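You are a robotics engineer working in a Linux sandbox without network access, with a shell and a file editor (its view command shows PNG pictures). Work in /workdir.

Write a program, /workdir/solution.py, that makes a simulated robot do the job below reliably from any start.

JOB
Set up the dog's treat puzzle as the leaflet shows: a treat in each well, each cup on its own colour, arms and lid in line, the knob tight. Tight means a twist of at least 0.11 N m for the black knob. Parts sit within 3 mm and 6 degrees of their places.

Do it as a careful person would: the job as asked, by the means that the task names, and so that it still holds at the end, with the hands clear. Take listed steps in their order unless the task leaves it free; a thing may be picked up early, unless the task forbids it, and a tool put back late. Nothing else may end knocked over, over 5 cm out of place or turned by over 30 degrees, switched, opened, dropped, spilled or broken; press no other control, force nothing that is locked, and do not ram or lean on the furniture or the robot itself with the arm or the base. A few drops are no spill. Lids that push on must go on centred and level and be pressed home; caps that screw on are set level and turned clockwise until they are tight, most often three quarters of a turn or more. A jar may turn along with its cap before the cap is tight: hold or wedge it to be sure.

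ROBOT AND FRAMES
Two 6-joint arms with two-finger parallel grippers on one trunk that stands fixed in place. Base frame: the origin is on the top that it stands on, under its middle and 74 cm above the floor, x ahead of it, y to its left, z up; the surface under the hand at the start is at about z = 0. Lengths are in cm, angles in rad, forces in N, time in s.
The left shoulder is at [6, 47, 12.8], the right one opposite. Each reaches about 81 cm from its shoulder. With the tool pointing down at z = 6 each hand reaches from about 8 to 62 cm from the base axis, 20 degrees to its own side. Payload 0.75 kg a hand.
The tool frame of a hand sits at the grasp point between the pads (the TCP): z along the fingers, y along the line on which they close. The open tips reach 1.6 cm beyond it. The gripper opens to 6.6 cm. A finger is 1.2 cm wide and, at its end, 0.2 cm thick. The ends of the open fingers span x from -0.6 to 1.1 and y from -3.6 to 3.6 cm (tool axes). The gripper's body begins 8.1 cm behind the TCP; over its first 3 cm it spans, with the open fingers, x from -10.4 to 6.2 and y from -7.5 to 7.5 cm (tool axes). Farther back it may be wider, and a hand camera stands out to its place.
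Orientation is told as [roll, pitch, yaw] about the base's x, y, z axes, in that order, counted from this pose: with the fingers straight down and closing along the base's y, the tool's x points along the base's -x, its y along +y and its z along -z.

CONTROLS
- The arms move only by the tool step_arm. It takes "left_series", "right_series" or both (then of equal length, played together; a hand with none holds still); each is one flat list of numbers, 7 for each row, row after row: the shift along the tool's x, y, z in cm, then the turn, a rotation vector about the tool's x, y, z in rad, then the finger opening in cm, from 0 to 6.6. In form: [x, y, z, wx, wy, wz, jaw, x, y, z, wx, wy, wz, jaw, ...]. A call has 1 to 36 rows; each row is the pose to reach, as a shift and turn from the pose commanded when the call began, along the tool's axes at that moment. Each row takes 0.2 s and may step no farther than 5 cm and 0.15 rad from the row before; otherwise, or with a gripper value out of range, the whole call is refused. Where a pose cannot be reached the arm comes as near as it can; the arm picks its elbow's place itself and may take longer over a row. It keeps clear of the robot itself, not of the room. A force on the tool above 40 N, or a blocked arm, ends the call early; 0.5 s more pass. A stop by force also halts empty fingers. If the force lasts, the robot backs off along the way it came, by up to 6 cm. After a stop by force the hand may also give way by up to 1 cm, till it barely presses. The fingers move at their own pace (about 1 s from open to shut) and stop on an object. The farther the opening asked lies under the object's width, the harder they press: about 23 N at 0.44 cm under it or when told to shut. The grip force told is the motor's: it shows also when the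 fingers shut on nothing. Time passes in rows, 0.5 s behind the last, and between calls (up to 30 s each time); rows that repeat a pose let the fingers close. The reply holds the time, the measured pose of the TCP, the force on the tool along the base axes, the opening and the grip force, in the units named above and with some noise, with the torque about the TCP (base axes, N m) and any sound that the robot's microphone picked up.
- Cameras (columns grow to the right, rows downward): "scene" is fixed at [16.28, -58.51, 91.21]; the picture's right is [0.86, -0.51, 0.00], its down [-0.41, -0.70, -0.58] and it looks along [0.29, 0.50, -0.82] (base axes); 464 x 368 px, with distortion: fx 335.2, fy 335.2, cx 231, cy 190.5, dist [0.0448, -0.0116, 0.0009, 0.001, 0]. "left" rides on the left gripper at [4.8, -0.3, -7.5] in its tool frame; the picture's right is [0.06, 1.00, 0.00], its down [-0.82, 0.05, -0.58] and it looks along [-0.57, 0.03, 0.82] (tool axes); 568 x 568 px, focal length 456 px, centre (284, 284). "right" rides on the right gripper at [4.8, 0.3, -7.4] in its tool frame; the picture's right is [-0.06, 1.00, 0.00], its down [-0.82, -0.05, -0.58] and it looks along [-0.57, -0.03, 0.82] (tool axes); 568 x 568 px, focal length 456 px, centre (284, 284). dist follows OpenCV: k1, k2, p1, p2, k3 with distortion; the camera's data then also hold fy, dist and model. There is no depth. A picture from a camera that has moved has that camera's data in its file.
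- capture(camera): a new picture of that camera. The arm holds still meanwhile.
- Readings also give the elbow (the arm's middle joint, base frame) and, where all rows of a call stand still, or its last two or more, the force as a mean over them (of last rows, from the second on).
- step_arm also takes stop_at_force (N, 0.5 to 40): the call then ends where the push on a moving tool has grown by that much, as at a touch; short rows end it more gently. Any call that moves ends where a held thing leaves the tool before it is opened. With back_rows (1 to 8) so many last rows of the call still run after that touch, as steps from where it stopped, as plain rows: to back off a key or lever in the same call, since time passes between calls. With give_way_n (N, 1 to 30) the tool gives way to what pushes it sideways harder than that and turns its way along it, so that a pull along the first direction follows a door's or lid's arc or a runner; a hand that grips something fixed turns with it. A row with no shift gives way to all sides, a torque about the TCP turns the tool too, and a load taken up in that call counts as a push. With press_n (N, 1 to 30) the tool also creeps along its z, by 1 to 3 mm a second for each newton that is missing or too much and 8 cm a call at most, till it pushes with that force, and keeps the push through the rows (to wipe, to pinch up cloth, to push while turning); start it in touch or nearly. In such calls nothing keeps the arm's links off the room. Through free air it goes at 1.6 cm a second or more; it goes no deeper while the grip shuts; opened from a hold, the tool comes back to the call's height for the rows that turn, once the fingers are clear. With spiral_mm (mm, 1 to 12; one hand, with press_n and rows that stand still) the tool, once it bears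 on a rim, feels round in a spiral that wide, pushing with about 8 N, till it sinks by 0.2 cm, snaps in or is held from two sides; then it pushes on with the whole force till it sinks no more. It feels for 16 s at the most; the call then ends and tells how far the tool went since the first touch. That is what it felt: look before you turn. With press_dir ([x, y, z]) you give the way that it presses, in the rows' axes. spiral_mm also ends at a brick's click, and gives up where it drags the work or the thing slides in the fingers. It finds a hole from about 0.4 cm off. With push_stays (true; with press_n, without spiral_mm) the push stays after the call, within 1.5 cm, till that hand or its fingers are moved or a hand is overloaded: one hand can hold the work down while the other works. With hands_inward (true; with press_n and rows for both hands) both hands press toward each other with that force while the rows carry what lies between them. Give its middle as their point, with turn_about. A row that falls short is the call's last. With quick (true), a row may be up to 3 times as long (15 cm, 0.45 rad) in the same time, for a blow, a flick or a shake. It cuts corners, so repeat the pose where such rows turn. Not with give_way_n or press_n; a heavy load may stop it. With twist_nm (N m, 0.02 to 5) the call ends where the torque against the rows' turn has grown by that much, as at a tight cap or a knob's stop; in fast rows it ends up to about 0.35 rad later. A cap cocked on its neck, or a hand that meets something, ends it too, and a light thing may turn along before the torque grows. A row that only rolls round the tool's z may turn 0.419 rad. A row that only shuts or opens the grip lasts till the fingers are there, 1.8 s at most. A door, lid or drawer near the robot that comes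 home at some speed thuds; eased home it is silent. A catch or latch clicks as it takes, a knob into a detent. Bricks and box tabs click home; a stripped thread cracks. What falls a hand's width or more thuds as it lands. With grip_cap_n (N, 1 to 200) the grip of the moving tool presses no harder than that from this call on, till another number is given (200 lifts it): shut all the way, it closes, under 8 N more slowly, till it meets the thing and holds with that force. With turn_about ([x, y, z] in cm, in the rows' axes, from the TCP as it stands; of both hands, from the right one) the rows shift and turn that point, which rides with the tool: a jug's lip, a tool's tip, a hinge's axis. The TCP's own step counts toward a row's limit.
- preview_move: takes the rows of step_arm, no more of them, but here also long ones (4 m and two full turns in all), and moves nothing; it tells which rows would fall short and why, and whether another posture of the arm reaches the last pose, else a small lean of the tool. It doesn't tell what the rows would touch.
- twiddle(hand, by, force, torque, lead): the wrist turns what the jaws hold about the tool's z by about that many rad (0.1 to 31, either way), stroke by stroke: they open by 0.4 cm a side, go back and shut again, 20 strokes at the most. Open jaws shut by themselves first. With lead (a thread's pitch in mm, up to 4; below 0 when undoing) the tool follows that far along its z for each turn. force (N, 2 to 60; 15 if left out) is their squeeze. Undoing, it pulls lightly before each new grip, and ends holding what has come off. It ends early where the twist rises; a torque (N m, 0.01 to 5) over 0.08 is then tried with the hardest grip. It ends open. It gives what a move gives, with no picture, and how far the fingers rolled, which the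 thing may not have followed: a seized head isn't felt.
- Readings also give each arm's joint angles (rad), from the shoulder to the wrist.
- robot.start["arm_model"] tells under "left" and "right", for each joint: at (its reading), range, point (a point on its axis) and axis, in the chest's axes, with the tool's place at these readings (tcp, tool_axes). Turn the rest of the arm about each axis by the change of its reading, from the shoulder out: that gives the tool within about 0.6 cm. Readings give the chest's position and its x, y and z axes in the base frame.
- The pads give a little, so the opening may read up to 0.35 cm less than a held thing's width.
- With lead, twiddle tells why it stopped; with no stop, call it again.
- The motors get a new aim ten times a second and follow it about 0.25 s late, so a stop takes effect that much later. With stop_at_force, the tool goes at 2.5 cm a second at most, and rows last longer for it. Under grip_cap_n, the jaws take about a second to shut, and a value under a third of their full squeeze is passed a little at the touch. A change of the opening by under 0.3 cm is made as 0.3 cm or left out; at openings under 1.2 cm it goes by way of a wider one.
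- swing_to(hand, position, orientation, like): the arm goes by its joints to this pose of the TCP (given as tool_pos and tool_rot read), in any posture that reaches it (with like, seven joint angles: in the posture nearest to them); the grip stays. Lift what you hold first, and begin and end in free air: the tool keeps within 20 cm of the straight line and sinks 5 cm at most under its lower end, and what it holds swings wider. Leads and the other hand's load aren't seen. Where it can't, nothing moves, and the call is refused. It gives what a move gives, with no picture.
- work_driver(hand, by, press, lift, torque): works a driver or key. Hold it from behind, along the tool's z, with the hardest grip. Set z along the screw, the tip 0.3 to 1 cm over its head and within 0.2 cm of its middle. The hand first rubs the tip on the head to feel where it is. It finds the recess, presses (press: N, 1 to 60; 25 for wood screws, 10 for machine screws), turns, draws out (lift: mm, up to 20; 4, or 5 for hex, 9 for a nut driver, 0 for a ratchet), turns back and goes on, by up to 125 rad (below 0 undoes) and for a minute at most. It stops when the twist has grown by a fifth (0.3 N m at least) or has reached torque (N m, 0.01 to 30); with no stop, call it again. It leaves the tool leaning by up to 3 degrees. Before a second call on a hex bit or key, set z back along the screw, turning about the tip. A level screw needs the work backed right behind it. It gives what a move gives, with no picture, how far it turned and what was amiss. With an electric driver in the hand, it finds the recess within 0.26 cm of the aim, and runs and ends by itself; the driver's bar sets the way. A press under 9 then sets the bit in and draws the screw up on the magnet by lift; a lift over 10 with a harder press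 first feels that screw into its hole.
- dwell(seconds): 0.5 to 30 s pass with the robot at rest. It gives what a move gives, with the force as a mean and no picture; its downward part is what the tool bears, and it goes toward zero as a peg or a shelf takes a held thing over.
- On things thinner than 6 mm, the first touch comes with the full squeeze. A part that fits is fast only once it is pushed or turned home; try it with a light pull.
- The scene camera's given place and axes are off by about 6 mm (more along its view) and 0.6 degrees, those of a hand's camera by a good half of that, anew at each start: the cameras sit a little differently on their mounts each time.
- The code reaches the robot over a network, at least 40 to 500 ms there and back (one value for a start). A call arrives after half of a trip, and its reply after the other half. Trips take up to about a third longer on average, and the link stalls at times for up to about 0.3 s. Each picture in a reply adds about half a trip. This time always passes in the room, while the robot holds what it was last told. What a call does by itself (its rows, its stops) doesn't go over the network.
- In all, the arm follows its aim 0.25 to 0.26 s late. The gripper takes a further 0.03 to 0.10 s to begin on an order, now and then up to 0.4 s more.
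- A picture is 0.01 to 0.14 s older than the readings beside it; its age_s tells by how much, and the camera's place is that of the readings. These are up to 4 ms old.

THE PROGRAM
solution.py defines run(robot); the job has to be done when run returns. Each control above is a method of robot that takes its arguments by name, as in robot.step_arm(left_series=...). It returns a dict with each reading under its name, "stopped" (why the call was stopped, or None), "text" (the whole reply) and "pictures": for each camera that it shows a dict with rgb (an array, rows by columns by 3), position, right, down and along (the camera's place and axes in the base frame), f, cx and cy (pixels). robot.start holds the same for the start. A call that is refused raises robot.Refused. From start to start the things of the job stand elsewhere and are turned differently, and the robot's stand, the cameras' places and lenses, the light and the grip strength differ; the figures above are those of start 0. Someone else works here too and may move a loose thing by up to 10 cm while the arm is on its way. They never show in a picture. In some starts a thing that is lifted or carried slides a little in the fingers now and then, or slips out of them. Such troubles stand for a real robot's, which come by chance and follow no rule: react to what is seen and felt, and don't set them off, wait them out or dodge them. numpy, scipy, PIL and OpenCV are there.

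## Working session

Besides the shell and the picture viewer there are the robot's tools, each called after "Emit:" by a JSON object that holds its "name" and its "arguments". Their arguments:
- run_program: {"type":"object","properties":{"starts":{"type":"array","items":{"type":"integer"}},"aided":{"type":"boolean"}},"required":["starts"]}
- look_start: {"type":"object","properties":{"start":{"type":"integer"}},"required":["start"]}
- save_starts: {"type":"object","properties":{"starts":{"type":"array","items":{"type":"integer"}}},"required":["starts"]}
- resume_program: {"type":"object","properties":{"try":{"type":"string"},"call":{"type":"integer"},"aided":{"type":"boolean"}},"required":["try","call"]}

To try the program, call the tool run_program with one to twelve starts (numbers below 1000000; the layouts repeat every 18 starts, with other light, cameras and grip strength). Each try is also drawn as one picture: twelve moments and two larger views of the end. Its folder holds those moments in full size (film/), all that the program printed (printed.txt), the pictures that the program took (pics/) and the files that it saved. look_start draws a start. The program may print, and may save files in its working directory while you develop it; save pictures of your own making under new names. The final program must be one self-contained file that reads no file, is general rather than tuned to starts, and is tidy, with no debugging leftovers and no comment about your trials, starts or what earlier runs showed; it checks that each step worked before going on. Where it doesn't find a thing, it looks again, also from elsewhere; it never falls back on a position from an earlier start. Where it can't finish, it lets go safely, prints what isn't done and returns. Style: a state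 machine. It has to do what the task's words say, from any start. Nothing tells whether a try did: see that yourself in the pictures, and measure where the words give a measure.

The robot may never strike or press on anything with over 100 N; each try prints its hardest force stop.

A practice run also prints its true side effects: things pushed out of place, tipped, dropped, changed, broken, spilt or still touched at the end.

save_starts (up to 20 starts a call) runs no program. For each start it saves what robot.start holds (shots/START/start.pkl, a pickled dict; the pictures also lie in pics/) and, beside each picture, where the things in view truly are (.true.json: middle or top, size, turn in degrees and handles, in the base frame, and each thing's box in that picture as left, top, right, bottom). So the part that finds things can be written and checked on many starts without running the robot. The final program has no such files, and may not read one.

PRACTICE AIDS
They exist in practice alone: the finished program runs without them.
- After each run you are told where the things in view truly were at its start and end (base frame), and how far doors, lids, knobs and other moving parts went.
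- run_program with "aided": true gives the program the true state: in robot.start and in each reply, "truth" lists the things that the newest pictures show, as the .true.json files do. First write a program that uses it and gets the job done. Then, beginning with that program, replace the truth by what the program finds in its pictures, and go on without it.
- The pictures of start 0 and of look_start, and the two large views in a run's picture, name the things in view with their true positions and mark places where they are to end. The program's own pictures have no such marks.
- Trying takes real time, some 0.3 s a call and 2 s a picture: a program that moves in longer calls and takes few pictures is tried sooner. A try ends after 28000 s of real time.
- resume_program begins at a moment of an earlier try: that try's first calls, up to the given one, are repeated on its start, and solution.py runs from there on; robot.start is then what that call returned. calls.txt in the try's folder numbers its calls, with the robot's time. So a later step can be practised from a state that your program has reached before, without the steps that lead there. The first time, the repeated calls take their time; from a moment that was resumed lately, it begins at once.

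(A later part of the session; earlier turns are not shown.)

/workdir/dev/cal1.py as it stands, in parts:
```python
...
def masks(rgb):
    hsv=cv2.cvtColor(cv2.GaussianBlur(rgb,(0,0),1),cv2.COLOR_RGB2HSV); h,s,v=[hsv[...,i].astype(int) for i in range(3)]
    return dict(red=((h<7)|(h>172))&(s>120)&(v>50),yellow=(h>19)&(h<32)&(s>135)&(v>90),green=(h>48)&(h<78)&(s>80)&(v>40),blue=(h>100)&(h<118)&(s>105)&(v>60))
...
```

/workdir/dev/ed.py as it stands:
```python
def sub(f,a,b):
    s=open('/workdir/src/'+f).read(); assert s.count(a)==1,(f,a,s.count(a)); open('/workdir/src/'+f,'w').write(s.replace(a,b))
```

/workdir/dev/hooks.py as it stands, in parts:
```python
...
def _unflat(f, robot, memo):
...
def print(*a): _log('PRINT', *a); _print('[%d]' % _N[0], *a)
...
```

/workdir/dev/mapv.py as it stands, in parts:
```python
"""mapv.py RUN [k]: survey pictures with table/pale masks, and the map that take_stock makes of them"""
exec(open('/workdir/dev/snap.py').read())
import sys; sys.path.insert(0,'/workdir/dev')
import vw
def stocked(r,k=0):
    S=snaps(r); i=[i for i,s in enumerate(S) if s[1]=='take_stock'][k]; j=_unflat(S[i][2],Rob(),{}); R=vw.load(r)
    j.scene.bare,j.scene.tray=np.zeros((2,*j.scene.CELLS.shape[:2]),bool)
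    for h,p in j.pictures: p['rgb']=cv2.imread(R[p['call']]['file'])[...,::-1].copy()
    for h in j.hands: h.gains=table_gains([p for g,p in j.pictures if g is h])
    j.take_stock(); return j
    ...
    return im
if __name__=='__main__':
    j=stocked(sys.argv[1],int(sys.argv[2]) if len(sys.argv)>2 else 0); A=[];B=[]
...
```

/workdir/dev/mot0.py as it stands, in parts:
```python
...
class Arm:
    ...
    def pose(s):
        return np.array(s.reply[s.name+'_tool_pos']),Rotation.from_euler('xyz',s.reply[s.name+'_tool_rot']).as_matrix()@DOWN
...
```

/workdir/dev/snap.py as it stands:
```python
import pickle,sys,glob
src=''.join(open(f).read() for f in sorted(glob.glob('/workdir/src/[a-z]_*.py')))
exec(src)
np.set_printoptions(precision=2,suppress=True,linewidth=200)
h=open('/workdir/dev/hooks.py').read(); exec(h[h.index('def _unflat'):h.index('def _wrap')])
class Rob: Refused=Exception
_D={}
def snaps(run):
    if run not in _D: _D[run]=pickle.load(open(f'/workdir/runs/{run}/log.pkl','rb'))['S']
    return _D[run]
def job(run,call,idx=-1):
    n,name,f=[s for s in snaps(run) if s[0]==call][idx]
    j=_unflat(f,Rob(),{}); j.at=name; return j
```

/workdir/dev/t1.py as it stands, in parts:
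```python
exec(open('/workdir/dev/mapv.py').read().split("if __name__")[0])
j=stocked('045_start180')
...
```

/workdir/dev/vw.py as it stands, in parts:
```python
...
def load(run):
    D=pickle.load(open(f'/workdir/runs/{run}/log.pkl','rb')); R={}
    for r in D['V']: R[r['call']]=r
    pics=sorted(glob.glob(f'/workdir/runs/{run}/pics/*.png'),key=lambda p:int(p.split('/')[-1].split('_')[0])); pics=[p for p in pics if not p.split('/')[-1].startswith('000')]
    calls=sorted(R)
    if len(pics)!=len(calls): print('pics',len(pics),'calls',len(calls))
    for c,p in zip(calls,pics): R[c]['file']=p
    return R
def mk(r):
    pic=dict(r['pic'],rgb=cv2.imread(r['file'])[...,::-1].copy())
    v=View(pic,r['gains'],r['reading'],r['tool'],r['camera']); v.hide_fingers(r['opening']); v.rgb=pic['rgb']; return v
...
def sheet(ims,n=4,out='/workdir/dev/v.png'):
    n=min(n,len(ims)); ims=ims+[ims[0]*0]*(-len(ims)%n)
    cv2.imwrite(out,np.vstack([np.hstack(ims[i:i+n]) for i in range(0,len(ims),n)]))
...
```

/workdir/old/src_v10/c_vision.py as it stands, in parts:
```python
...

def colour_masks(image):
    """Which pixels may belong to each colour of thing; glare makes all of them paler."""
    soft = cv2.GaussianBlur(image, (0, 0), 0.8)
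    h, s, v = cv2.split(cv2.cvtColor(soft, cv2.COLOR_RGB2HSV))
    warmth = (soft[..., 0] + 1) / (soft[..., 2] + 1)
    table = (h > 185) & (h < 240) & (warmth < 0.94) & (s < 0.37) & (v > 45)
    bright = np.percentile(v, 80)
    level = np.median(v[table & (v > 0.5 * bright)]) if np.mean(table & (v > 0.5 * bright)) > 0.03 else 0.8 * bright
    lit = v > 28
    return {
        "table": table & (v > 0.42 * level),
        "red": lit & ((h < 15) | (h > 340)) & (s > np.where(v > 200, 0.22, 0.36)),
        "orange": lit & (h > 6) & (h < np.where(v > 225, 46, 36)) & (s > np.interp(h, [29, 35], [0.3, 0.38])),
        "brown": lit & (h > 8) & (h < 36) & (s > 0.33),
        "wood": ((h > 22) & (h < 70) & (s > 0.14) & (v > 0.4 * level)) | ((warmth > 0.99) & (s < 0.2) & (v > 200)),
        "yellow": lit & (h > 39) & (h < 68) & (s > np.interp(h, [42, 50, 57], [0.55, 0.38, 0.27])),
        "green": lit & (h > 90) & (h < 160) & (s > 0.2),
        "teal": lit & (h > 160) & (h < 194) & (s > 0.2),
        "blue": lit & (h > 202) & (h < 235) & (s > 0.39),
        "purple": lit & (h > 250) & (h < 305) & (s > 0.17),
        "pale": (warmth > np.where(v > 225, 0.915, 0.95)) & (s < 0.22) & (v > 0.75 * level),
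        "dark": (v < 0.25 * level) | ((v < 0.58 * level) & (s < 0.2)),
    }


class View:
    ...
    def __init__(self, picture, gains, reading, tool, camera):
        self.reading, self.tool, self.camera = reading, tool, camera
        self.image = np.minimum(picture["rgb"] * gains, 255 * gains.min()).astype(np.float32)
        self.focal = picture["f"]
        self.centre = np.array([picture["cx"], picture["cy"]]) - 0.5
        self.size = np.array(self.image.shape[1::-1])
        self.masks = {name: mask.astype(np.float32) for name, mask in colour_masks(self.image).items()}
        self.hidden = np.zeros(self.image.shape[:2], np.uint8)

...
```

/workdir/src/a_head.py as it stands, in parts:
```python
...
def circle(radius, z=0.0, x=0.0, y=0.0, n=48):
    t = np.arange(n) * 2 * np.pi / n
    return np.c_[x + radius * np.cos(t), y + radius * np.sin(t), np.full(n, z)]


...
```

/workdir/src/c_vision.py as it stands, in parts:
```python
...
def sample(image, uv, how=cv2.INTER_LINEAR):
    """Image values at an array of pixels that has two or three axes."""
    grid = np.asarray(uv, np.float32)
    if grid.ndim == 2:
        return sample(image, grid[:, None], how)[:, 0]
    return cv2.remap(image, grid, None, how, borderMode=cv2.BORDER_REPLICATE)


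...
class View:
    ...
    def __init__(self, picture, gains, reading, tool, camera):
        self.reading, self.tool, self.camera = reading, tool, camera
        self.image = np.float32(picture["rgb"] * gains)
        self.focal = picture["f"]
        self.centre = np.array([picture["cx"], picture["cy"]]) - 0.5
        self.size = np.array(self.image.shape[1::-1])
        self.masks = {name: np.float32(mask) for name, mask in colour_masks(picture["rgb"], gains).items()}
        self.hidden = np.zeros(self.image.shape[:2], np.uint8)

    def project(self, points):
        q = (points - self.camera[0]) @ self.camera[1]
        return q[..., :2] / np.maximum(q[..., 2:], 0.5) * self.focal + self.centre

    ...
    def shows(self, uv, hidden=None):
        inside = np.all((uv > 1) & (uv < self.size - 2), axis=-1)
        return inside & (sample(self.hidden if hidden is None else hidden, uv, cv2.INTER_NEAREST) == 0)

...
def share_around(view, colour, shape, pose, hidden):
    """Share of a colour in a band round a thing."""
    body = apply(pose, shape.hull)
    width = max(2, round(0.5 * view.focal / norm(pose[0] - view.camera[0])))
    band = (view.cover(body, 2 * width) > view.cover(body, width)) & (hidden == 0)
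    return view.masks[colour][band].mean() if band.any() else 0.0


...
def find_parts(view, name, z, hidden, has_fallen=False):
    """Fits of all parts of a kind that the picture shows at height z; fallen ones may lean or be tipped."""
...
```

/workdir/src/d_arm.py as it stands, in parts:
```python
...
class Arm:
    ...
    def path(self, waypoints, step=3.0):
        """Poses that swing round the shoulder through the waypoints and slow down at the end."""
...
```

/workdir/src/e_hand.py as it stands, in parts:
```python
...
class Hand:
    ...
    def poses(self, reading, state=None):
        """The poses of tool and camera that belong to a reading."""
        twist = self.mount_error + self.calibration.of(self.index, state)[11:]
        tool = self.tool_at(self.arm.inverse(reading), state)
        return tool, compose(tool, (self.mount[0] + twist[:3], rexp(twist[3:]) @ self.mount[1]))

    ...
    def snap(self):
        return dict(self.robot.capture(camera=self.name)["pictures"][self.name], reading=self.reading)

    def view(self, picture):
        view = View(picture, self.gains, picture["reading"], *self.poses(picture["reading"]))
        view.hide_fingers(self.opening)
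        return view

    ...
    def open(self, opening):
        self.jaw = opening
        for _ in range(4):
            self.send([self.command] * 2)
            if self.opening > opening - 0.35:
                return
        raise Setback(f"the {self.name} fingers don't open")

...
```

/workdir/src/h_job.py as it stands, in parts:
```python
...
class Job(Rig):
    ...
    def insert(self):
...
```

View /workdir/dev/v.png

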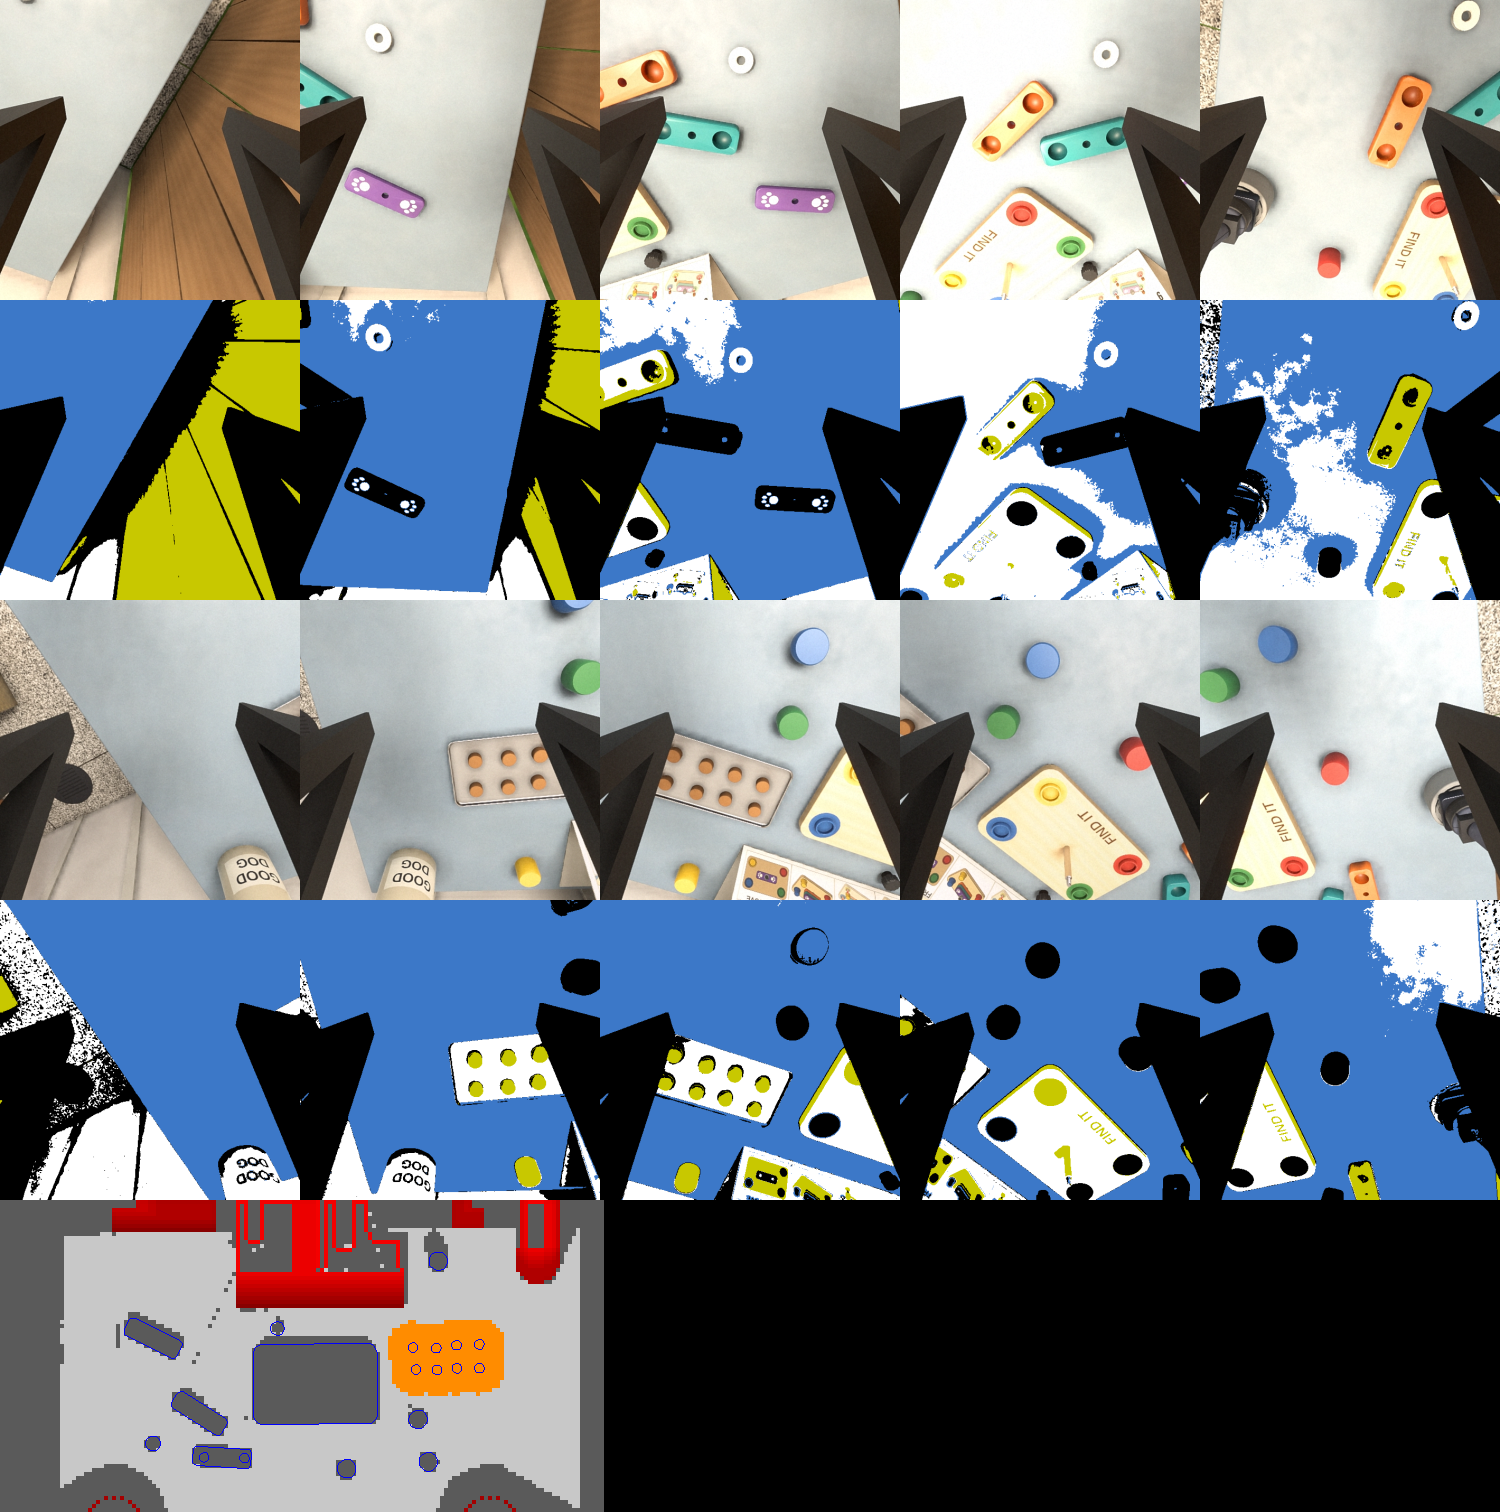

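```bash
cd /workdir && ls runs/*/log.pkl | sed 's/runs\///; s/\/log.pkl//' | tr '\n' ' '; cat > dev/cmpstock.py <<'E'
"""cmpstock.py OLDSRC RUNS: take_stock with an old source and today's; maps side by side where they differ"""
import sys,glob,pickle,numpy as np,cv2
sys.path.insert(0,'/workdir/dev'); import vw
def env(d):
    g={}; exec(open('/workdir/dev/snap.py').read().replace('/workdir/src/',d+'/'),g); exec(open('/workdir/dev/mapv.py').read().split("import vw")[1].split("if __name__")[0],g); g['vw']=vw; return g
O,N=env(sys.argv[1]),env('/workdir/src'); ims=[]
for r in sys.argv[2:]:
    try: a=O['stocked'](r)
    except Exception as e: print(r,'skip',repr(e)[:80]); continue
    b=N['stocked'](r); O['_D'].clear(); N['_D'].clear()
    d=lambda A,B:[(p.name,p.pose[0].round(1).tolist()) for p in A if not any(q.name==p.name and np.linalg.norm(q.pose[0]-p.pose[0])<0.5 for q in B)]
    cells=lambda j:{(round(p[0]),round(p[1])) for p in j.scene.walls if p[0]<74}
    wa,wb=cells(a),cells(b); A,B=a.scene.loose,b.scene.loose
    print(r,len(A),len(B),'bare',a.scene.bare.sum(),b.scene.bare.sum(),'walls -%d +%d'%(len(wa-wb),len(wb-wa)),'gone',d(A,B),'new',d(B,A),flush=True)
    if len(wa^wb)>25:
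        im=np.hstack([O['mapim'](a,2),N['mapim'](b,2)]); cv2.putText(im,r,(3,13),0,.45,(0,255,0),1); cv2.imwrite('/workdir/dev/tmp_map_%s.png'%r,im)
E
rm -f dev/tmp_map_*; (python3 dev/cmpstock.py /workdir/old/src_v10 $(cd runs; ls -d 045_* 040_* 042_*) > dev/o1.txt 2>&1 &) ; python3 dev/cmpstock.py /workdir/old/src_v10 $(cd runs; ls -d 035_* 036_* 039_*) > dev/o2.txt 2>&1; sleep 20; cat dev/o1.txt dev/o2.txt
```

```text
004_start1 004_start14 004_start2 005_start3 006_start18 006_start20 007_start5 008_start2 009_start2 009_start4 010_start2 011_start2 011_start4 012_start2 012_start4 013_start2 014_start17 014_start2 014_start9 015_start2 017_start0 017_start14 017_start6 017_start9 018_start6 019_start6 020_start6 021_start6 022_start0 022_start11 022_start14 022_start16 022_start3 022_start5 022_start8 022_start9 023_start0 024_start1 024_start10 024_start12 024_start13 024_start14 024_start15 024_start17 024_start2 024_start4 024_start7 024_start8 024_start9 025_start14 026_start1 027_start10 028_start7 029_start0 029_start1 029_start11 029_start14 029_start16 029_start3 029_start5 029_start6 030_start100 030_start101 030_start102 030_start103 030_start104 030_start105 030_start106 030_start107 030_start108 030_start109 030_start110 030_start111 031_start103 031_start104 031_start107 031_start108 031_start112 031_start113 031_start114 031_start115 031_start116 031_start117 031_start118 031_start119 032_start114 034_start103 035_start120 035_start121 035_start122 035_start123 035_start124 035_start125 035_start126 035_start127 035_start128 035_start129 035_start130 035_start131 036_start132 036_start133 036_start134 036_start135 036_start136 036_start137 036_start138 036_start139 036_start140 036_start141 036_start142 036_start143 037_start133 038_start140 039_start144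 039_start145 039_start146 039_start147 039_start148 039_start149 040_start150 040_start151 040_start152 040_start153 040_start154 040_start155 040_start156 040_start157 040_start158 040_start159 040_start160 040_start161 042_start153 042_start154 042_start155 042_start159 042_start161 042_start162 043_start162 044_start162 045_start174 045_start175 045_start176 045_start177 045_start178 045_start179 045_start180 045_start181 045_start182 045_start183 045_start184 045_start185 040_start150 18 18 bare 6161 6175 walls -1 +15 gone [] new []
040_start151 18 18 bare 6085 6102 walls -42 +37 gone [] new []
040_start152 18 18 bare 6141 6141 walls -0 +0 gone [] new []
040_start153 19 19 bare 6033 6050 walls -9 +10 gone [] new []
040_start154 19 18 bare 6029 6125 walls -2 +0 gone [('spacer', [50.8, 31.5, 0.0])] new []
040_start155 18 18 bare 6113 6176 walls -20 +35 gone [] new []
040_start156 17 18 bare 5863 6116 walls -1 +1 gone [] new [('treat', [63.1, 0.4, 0.4])]
040_start157 18 18 bare 5480 5491 walls -0 +0 gone [] new []
040_start158 19 19 bare 5839 5895 walls -0 +0 gone [] new []
040_start159 17 17 bare 6100 6252 walls -66 +46 gone [] new []
040_start160 17 17 bare 5398 5430 walls -0 +0 gone [] new []
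040_start161 18 19 bare 5428 5451 walls -1 +1 gone [] new [('treat', [65.5, 9.2, 0.4])]
042_start153 20 20 bare 6027 6042 walls -23 +27 gone [] new []
042_start154 18 18 bare 6039 6114 walls -7 +6 gone [] new []
042_start155 18 18 bare 6102 6142 walls -20 +29 gone [] new []
042_start159 17 17 bare 6145 6256 walls -88 +58 gone [] new []
042_start161 18 19 bare 5435 5451 walls -1 +3 gone [] new [('treat', [65.4, 9.2, 0.4])]
042_start162 18 18 bare 6016 6017 walls -0 +0 gone [] new []
045_start174 18 18 bare 6128 6130 walls -1 +2 gone [] new []
045_start175 18 18 bare 5493 5494 walls -0 +0 gone [] new []
045_start176 17 17 bare 5521 5541 walls -4 +2 gone [] new []
045_start177 17 17 bare 6036 6203 walls -0 +0 gone [] new []
045_start178 18 18 bare 5377 5377 walls -0 +0 gone [] new []
045_start179 17 17 bare 5497 5497 walls -0 +0 gone [] new []
045_start180 19 19 bare 3866 5999 walls -481 +64 gone [('spacer', [41.2, -40.9, -0.0])] new [('spacer', [24.7, 37.2, 0.0])]
045_start181 18 18 bare 6096 6097 walls -0 +0 gone [] new []
045_start182 18 18 bare 5689 5691 walls -0 +0 gone [] new []
045_start183 19 19 bare 6065 6106 walls -54 +38 gone [] new []
045_start184 17 17 bare 5532 5535 walls -0 +0 gone [] new []
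045_start185 17 17 bare 6161 6163 walls -1 +1 gone [] new []
035_start120 18 18 bare 6139 6139 walls -0 +0 gone [] new []
035_start121 17 17 bare 5623 5623 walls -0 +0 gone [] new []
035_start122 19 19 bare 5398 5400 walls -0 +0 gone [] new []
035_start123 19 19 bare 5811 6220 walls -8 +6 gone [] new []
035_start124 17 17 bare 5775 5823 walls -0 +0 gone [] new []
035_start125 18 18 bare 5580 5620 walls -99 +45 gone [] new []
035_start126 19 19 bare 5989 6483 walls -253 +63 gone [] new []
035_start127 17 17 bare 6184 6184 walls -0 +0 gone [] new []
035_start128 17 17 bare 5490 5490 walls -0 +0 gone [] new []
035_start129 17 17 bare 6082 6083 walls -0 +0 gone [] new []
035_start130 18 18 bare 5426 5441 walls -11 +3 gone [] new []
035_start131 17 17 bare 6088 6091 walls -9 +9 gone [] new []
036_start132 17 17 bare 6128 6330 walls -177 +18 gone [] new []
036_start133 18 18 bare 5906 6053 walls -1 +0 gone [] new []
036_start134 18 18 bare 6101 6216 walls -7 +29 gone [] new []
036_start135 19 19 bare 5996 6019 walls -20 +37 gone [] new []
036_start136 17 17 bare 5995 6000 walls -0 +10 gone [] new []
pics 208 calls 183
pics 208 calls 183
036_start137 22 22 bare 3787 3908 walls -1 +0 gone [('spacer', [56.9, -61.2, -0.0])] new [('spacer', [63.9, -3.8, 0.0])]
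036_start138 18 18 bare 6097 6107 walls -11 +13 gone [] new []
036_start139 18 18 bare 5495 5495 walls -0 +0 gone [] new []
036_start140 17 17 bare 5531 5531 walls -0 +0 gone [] new []
036_start141 17 17 bare 6403 6438 walls -16 +10 gone [] new []
036_start142 17 17 bare 5456 5491 walls -11 +19 gone [] new []
036_start143 17 17 bare 5413 5558 walls -73 +82 gone [] new []
039_start144 17 17 bare 6048 6055 walls -0 +0 gone [] new []
039_start145 19 19 bare 6068 6089 walls -2 +11 gone [] new []
039_start146 18 18 bare 5524 5525 walls -0 +0 gone [] new []
039_start147 17 16 bare 5687 6237 walls -75 +38 gone [('spacer', [54.7, 26.2, 0.0])] new []
039_start148 17 17 bare 5374 5391 walls -37 +60 gone [] new []
039_start149 17 17 bare 6278 6394 walls -144 +4 gone [] new []
```

```bash
cd /workdir && python3 - <<'E'
import glob,cv2,numpy as np,sys
sys.path.insert(0,'dev'); import vw
ims=[cv2.imread(f) for f in sorted(glob.glob('dev/tmp_map_*'))]; print(len(ims)); vw.sheet([np.pad(i,((0,4),(0,6),(0,0))) for i in ims],3,'/workdir/dev/v2.png')
E
cat > dev/t1.py <<'E'
exec(open('/workdir/dev/mapv.py').read().split("if __name__")[0])
ims=[]
for run,p0 in (('040_start154',[50.8,31.5,0.9]),('039_start147',[54.7,26.2,0.9])):
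    j=stocked(run); print(run,[h.gains for h in j.hands])
    for h,p in j.pictures:
        v=h.view(p); uv=v.project(np.array(p0))
        if v.shows(uv[None])[0]:
            x,y=np.clip(uv.round().astype(int)-40,0,568-80)
            m=np.zeros((568,568,3),np.uint8); m[...,0]=v.masks['table']*255; m[...,2]=v.masks['pale']*255
            ims+=[cv2.resize(np.ascontiguousarray(a[y:y+80,x:x+80]),(240,240),interpolation=cv2.INTER_NEAREST) for a in (p['rgb'][...,::-1],m)]
            print(h.name,p['call'],np.median(sample(np.float32(p['rgb']),v.project(circle(1.2,0.9,*p0[:2]))),0),np.median(sample(np.float32(p['rgb']),v.project(circle(3.0,0.,*p0[:2]))),0),[(round(f.match,2),f.pose[0].round(1).tolist()) for f in find_parts(v,'spacer',0,v.hidden)])
vw.sheet(ims,6)
E
python3 dev/t1.py
```

```text
19
040_start154 [array([0.91, 1.  , 1.09]), array([0.86, 1.01, 1.13])]
left 7 [244.14 243.85 242.38] [176.56 184.83 187.63] []
left 9 [234.21 228.46 213.35] [130.81 137.3  139.39] []
039_start147 [array([0.9, 1. , 1.1]), array([0.89, 1.  , 1.11])]
left 7 [253.23 249.85 243.35] [167.8  172.4  170.17] [(np.float64(0.65), [79.7, 23.0, 0.0])]
left 9 [228.98 225.83 219.98] [154.33 159.22 158.9 ] []
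```

View /workdir/dev/v.png

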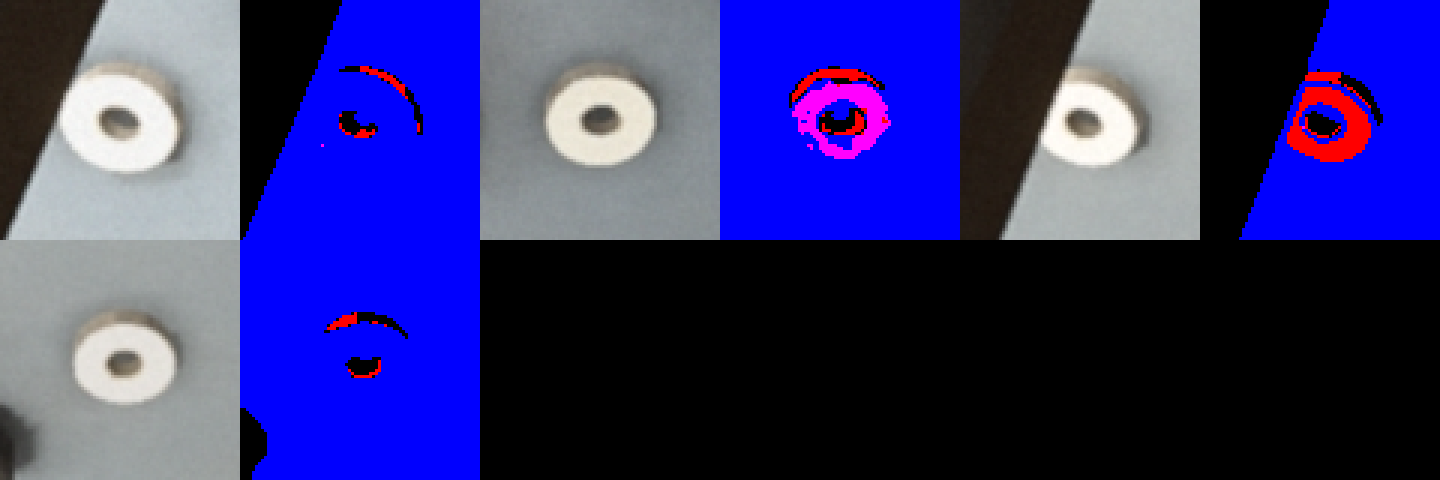

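View /workdir/dev/v2.png

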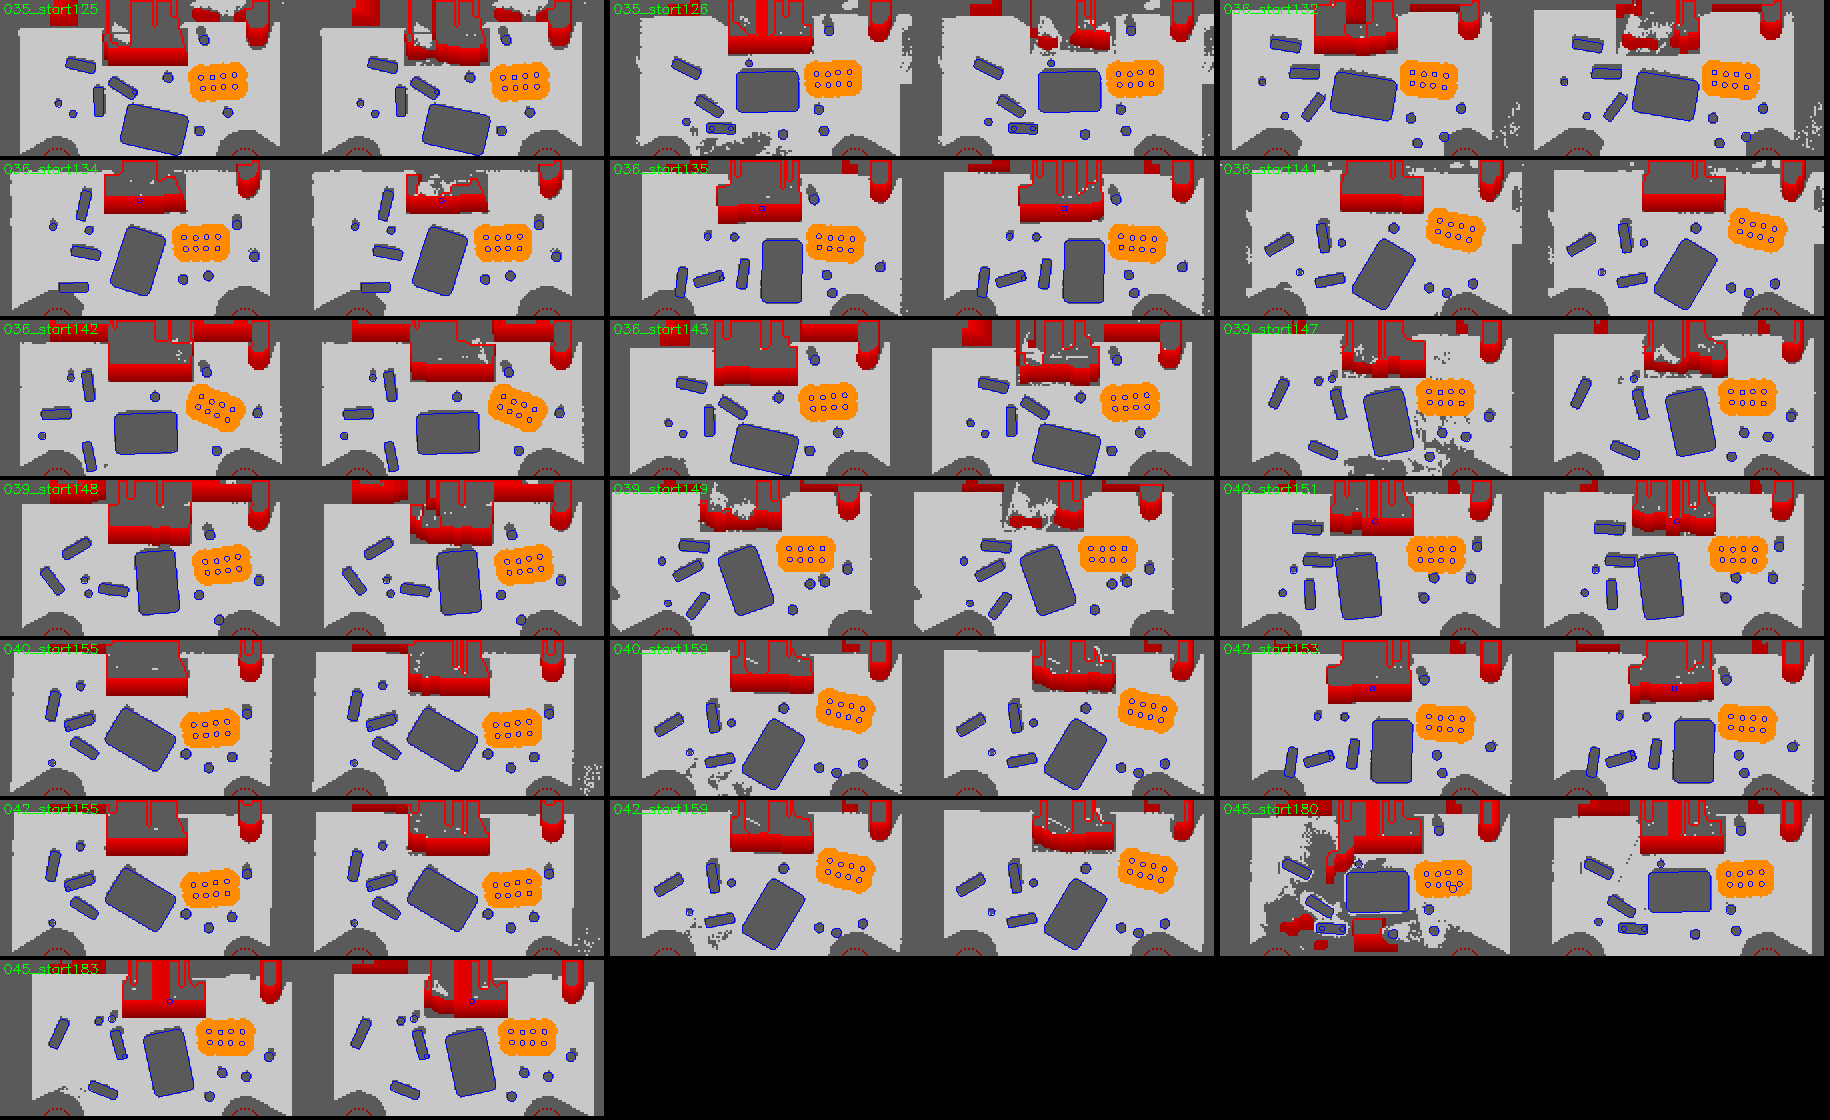

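```bash
cd /workdir && cp old/src_v10/c_vision.py src/ && cat > dev/mkspacer.py <<'E'
"""collects survey pictures of all logged runs, with cameras, the spacer's place and the job at take_stock"""
exec(open('/workdir/dev/snap.py').read())
import sys; sys.path.insert(0,'/workdir/dev')
import vw,os
out=[];seen=set()
for d in sorted(glob.glob('/workdir/runs/0[34]*/log.pkl'))[::-1]:
    r=d.split('/')[-2]; s=r.split('start')[1]
    if s in seen or r[:3] in('037','038','043','044','042','034','032'): continue
    try:
        S=snaps(r); i=[i for i,x in enumerate(S) if x[1]=='take_stock'][0]; j=_unflat(S[i][2],Rob(),{}); R=vw.load(r)
        loose=_unflat(S[i+1][2],Rob(),{}).scene.loose
    except Exception as e: print(r,repr(e)[:60]); _D.clear(); continue
    _D.clear(); seen.add(s)
    sp=[p.pose[0] for p in loose if p.name=='spacer']
    if s=='180': sp=[np.array([24.7,37.2,0])]
    pics=[dict(file=R[p['call']]['file'],pic={k:v for k,v in p.items() if k!='rgb'},gains=h.gains,reading=p['reading'],tool=h.poses(p['reading'])[0],camera=h.poses(p['reading'])[1],opening=h.opening,hand=h.name,call=p['call']) for h,p in j.pictures]
    out.append((r,sp[0] if sp else None,pics))
pickle.dump(out,open('/workdir/dev/surveys.pkl','wb')); print(len(out),[r for r,sp,_ in out if sp is None])
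E
python3 dev/mkspacer.py; cat > dev/spacerstat.py <<'E'
import sys,pickle; sys.path.insert(0,'/workdir/dev')
from vw import *
rows=[]
for r,sp,pics in pickle.load(open('/workdir/dev/surveys.pkl','rb')):
    if sp is None: continue
    res=[]
    for p in pics:
        q=(sp-p['camera'][0])@p['camera'][1]; uv=q[:2]/q[2]*456+284
        if q[2]<0 or uv.min()<20 or uv.max()>548: continue
        v=mk(p); top=v.project(circle(1.2,0.9,*sp[:2])); out=v.project(circle(2.9,0,*sp[:2]))
        if not v.shows(top).all(): continue
        f=[f for f in find_parts(v,'spacer',0,v.hidden) if norm(f.pose[0]-sp)<1 and share_around(v,'table',f.shape,f.pose,v.hidden)>0.45]
        a,b=np.median(sample(np.float32(v.rgb*p['gains']),top),0),np.median(sample(np.float32(v.rgb*p['gains']),out),0)
        res.append((bool(f),'%s%d pale %.1f w %.2f x%.2f'%('+' if f else '-',p['call'],sample(v.masks['pale'],top).mean(),a[0]/a[2],a[2]/b[2])))
    rows+= [x[0] for x in res]
    if not all(x[0] for x in res): print(r,pics[0]['gains'],[x[1] for x in res])
print(len(rows),np.mean(rows))
E
python3 dev/spacerstat.py
```

```text
pics 208 calls 183
74 []
045_start180 [0.87 0.99 1.14] ['-53 pale 1.0 w 0.76 x1.12', '-55 pale 1.0 w 0.76 x1.11', '-57 pale 1.0 w 0.76 x1.15', '+59 pale 1.0 w 0.87 x1.39']
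039_start147 [0.9 1.  1.1] ['-9 pale 0.0 w 0.85 x1.39']
036_start137 [0.93 0.99 1.08] ['-116 pale 0.5 w 0.92 x0.94', '-118 pale 0.0 w 0.74 x1.00']
036_start132 [0.92 0.99 1.08] ['-6 pale 0.0 w 0.85 x1.33', '+8 pale 1.0 w 0.85 x1.37', '-10 pale 0.2 w 0.94 x1.42']
030_start111 [0.9 1.  1.1] ['+7 pale 1.0 w 0.91 x1.51', '-9 pale 0.6 w 0.92 x1.50']
030_start105 [0.94 0.98 1.08] ['-9 pale 0.0 w 0.85 x1.32', '-11 pale 0.0 w 0.85 x1.32', '+24 pale 1.0 w 0.85 x1.39']
030_start100 [0.95 1.   1.05] ['+6 pale 1.0 w 0.88 x1.50', '-8 pale 0.0 w 0.89 x1.49']
184 0.9347826086956522
```

```bash
cd /workdir/dev && cat > e1.py <<'E'
from ed import sub
sub('c_vision.py','''def colour_masks(image):
    """Which pixels may belong to each colour of thing; glare makes all of them paler."""
    soft = cv2.GaussianBlur(image, (0, 0), 0.8)
''','''def glare_on(table, shaded, white, image):
    """Those white pixels into which the shaded table passes over without an edge."""
    slope = cv2.morphologyEx(cv2.GaussianBlur(image, (0, 0), 1.5), cv2.MORPH_GRADIENT, np.ones((3, 3))).max(2)
    even = (table | white) & (slope < 6)
    labels = cv2.connectedComponents(np.uint8(even))[1]
    is_table = np.bincount(labels[even & shaded], minlength=labels.max() + 1) > 150
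    return white & (cv2.dilate(np.uint8(is_table[labels]), np.ones((5, 5))) > 0)


def colour_masks(image, ceiling):
    """Which pixels may belong to each colour of thing; glare makes all of them paler."""
    soft = cv2.GaussianBlur(np.minimum(image, ceiling), (0, 0), 0.8)
''')
sub('c_vision.py','''    lit = v > 28
    return {
        "table": table & (v > 0.42 * level),
''','''    lit, white = v > 28, (s < 0.22) & (v > min(1.2 * level, 0.97 * ceiling))
    glare = glare_on(table, table & (v < level) & ~white, white, image)
    return {
        "table": table & (v > 0.42 * level) | glare,
''')
sub('c_vision.py','''        "pale": (warmth > np.where(v > 225, 0.915, 0.95)) & (s < 0.22) & (v > 0.75 * level),
''','''        "pale": (white | (warmth > np.where(v > 225, 0.915, 0.95)) & (s < 0.22) & (v > 0.75 * level)) & ~glare,
''')
sub('c_vision.py','''        self.image = np.minimum(picture["rgb"] * gains, 255 * gains.min()).astype(np.float32)
''','''        self.image = np.float32(picture["rgb"] * gains)
''')
sub('c_vision.py','''{name: mask.astype(np.float32) for name, mask in colour_masks(self.image).items()}''','''{name: np.float32(mask) for name, mask in colour_masks(self.image, 255 * float(min(gains))).items()}''')
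E
python3 e1.py && cd .. && python3 dev/mapv.py 045_start180 && python3 dev/spacerstat.py
```

```text
[('blue cup', [20.0, -31.6, -0.0]), ('spacer', [24.6, 37.2, 0.0]), ('green cup', [30.7, -29.0, -0.0]), ('treat', [43.5, -44.4, 0.4]), ('treat', [43.4, -38.7, 0.4]), ('red cup', [18.3, -11.2, -0.0]), ('treat', [43.0, -33.8, 0.4]), ('orange arm', [21.2, 20.0, 0.2]), ('treat', [43.1, -28.5, 0.4]), ('treat', [49.4, -44.3, 0.4]), ('treat', [49.2, -38.6, 0.4]), ('treat', [48.4, -33.6, 0.4]), ('treat', [48.6, -27.8, 0.4]), ('lid', [50.9, 37.2, 0.1]), ('treat', [21.2, 24.5, 0.4]), ('teal arm', [32.1, 25.7, 0.1]), ('treat', [21.0, 14.4, 0.4]), ('knob', [53.4, 6.1, 0.0]), ('yellow cup', [70.2, -34.1, -0.0])]
[array([0.87, 0.99, 1.14]), array([0.91, 1.  , 1.09])]
045_start180 [0.87 0.99 1.14] ['-53 pale 1.0 w 0.76 x1.12', '+55 pale 1.0 w 0.76 x1.11', '-57 pale 1.0 w 0.76 x1.15', '+59 pale 1.0 w 0.87 x1.39']
036_start137 [0.93 0.99 1.08] ['-116 pale 0.5 w 0.92 x0.94', '-118 pale 0.0 w 0.74 x1.00']
036_start132 [0.92 0.99 1.08] ['+6 pale 1.0 w 0.85 x1.33', '+8 pale 1.0 w 0.85 x1.37', '-10 pale 0.6 w 0.94 x1.42']
184 0.9728260869565217
```

View /workdir/dev/v.png

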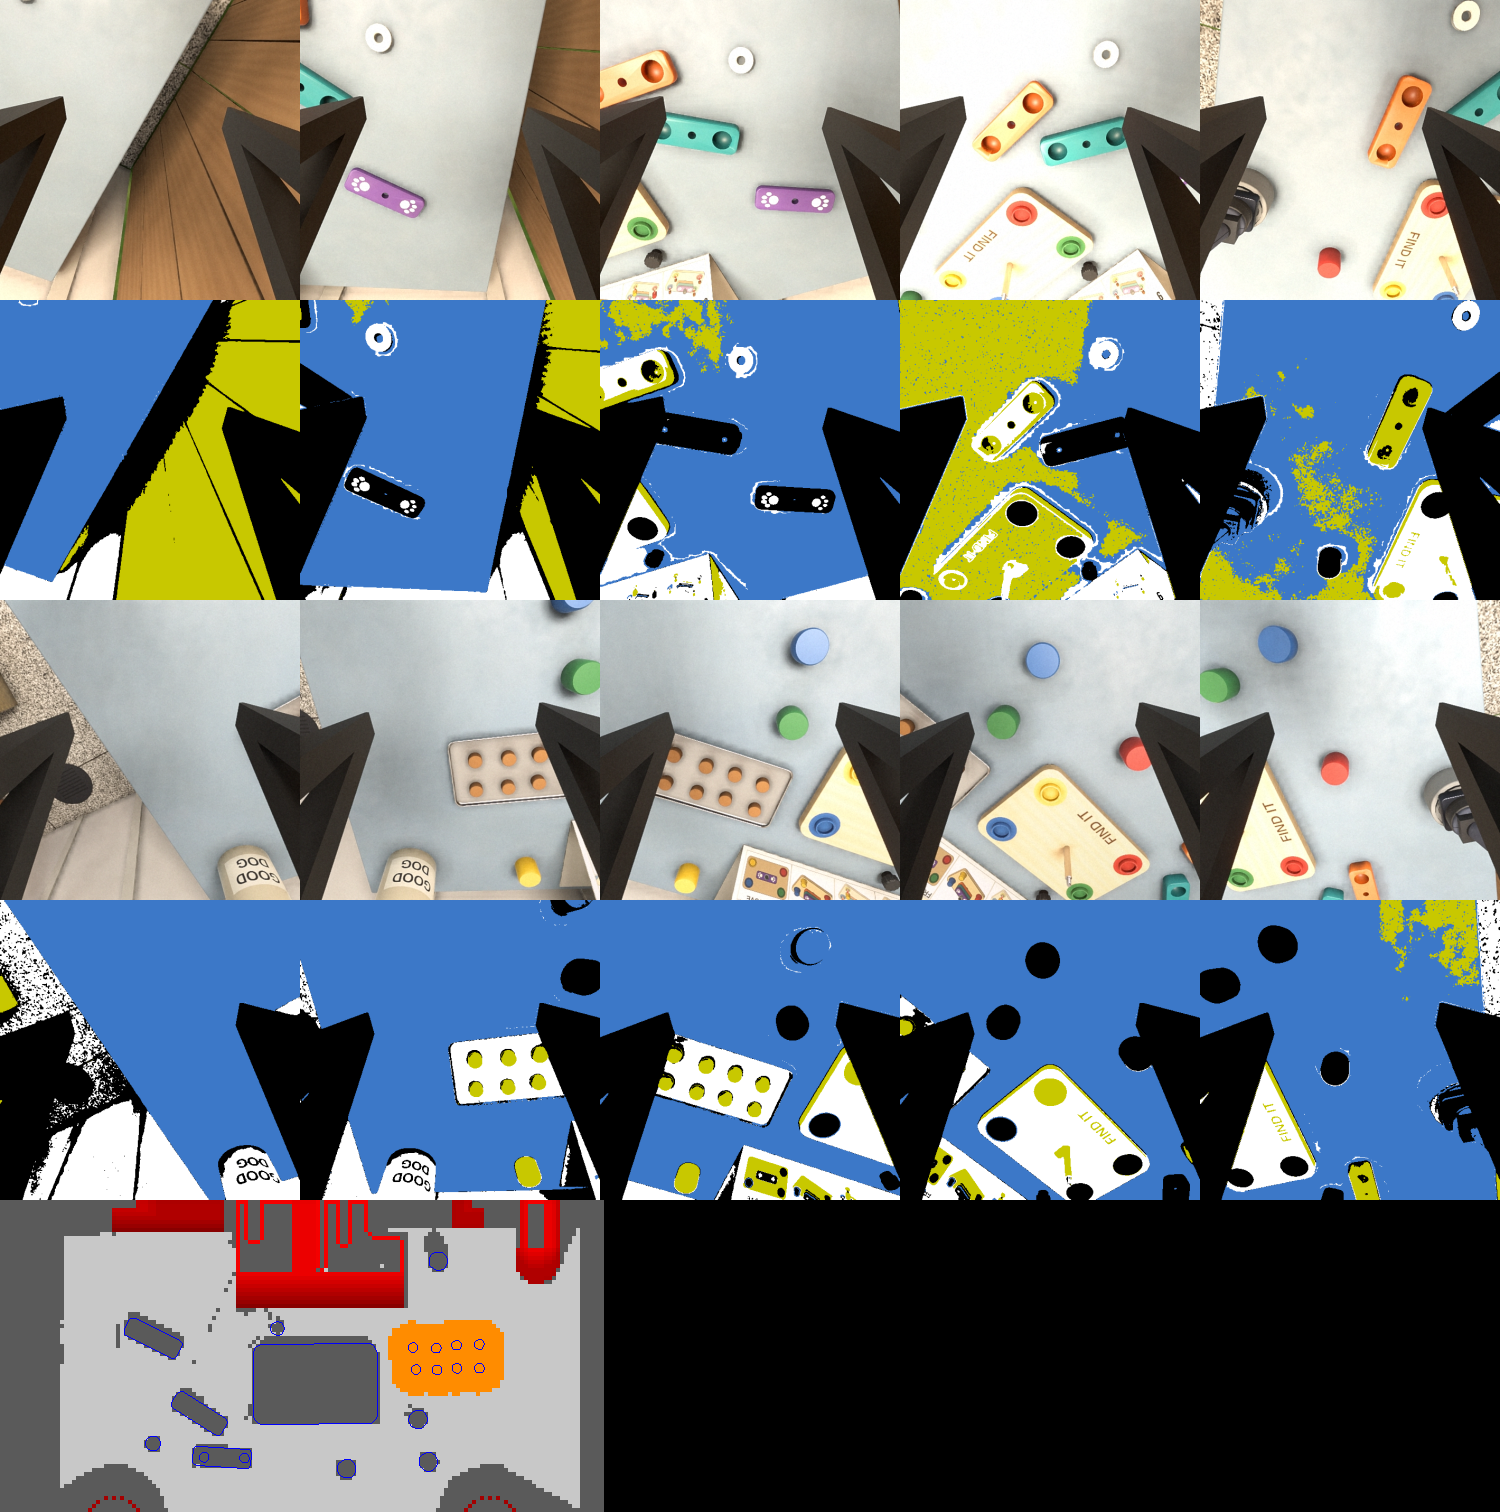

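```bash
cd /workdir/dev && cat > e1.py <<'E'
from ed import sub
sub('c_vision.py','''    """Those white pixels into which the shaded table passes over without an edge."""
    slope = cv2.morphologyEx(cv2.GaussianBlur(image, (0, 0), 1.5), cv2.MORPH_GRADIENT, np.ones((3, 3))).max(2)
    even = (table | white) & (slope < 6)
    labels = cv2.connectedComponents(np.uint8(even))[1]
    is_table = np.bincount(labels[even & shaded], minlength=labels.max() + 1) > 150
    return white & (cv2.dilate(np.uint8(is_table[labels]), np.ones((5, 5))) > 0)
''','''    """The white into which the shaded table passes over without an edge, with the soft shadows in it."""
    soft = cv2.GaussianBlur(image, (0, 0), 1.5)
    even = (table | white) & (cv2.morphologyEx(soft, cv2.MORPH_GRADIENT, np.ones((3, 3))).max(2) < 6)
    labels = cv2.connectedComponents(np.uint8(even))[1]
    is_table = np.bincount(labels[even & shaded], minlength=labels.max() + 1) > 150
    return white & (soft[..., 0] < cv2.dilate(soft[..., 0] * is_table[labels], np.ones((15, 15))) + 3)
''')
E
python3 e1.py && cd .. && python3 dev/spacerstat.py; rm -f dev/tmp_map_*; (python3 dev/cmpstock.py /workdir/old/src_v10 $(cd runs; ls -d 045_* 040_* 030_*) > dev/o1.txt 2>&1 &) ; python3 dev/cmpstock.py /workdir/old/src_v10 $(cd runs; ls -d 035_* 036_* 039_* 031_start11[2-9]) > dev/o2.txt 2>&1; sleep 10; cat dev/o1.txt dev/o2.txt | grep -v "walls -[0-9] +[0-9] gone \[\] new \[\]"; python3 - <<'E'
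import glob,cv2,numpy as np,sys
sys.path.insert(0,'dev'); import vw
ims=[cv2.imread(f) for f in sorted(glob.glob('dev/tmp_map_*'))]; print(len(ims)); vw.sheet([np.pad(i,((0,4),(0,6),(0,0))) for i in ims],3,'/workdir/dev/v2.png')
E
```

```text
036_start137 [0.93 0.99 1.08] ['-116 pale 0.5 w 0.92 x0.94', '-118 pale 0.0 w 0.74 x1.00']
036_start132 [0.92 0.99 1.08] ['+6 pale 1.0 w 0.85 x1.33', '+8 pale 1.0 w 0.85 x1.37', '-10 pale 0.6 w 0.94 x1.42']
184 0.9836956521739131
030_start107 18 19 bare 5239 5239 walls -0 +0 gone [] new [('treat', [65.5, 9.2, 0.4])]
040_start156 17 18 bare 5863 6117 walls -0 +0 gone [] new [('treat', [63.1, 0.4, 0.4])]
040_start161 18 19 bare 5428 5428 walls -0 +0 gone [] new [('treat', [65.5, 9.1, 0.4])]
045_start180 19 19 bare 3866 5987 walls -476 +55 gone [('spacer', [41.2, -40.9, -0.0])] new [('spacer', [24.7, 37.2, 0.0])]
035_start126 19 19 bare 5989 6293 walls -15 +1 gone [] new []
pics 208 calls 183
pics 208 calls 183
036_start143 17 18 bare 5413 5417 walls -0 +0 gone [] new [('treat', [65.3, 9.2, 0.4])]
1
```

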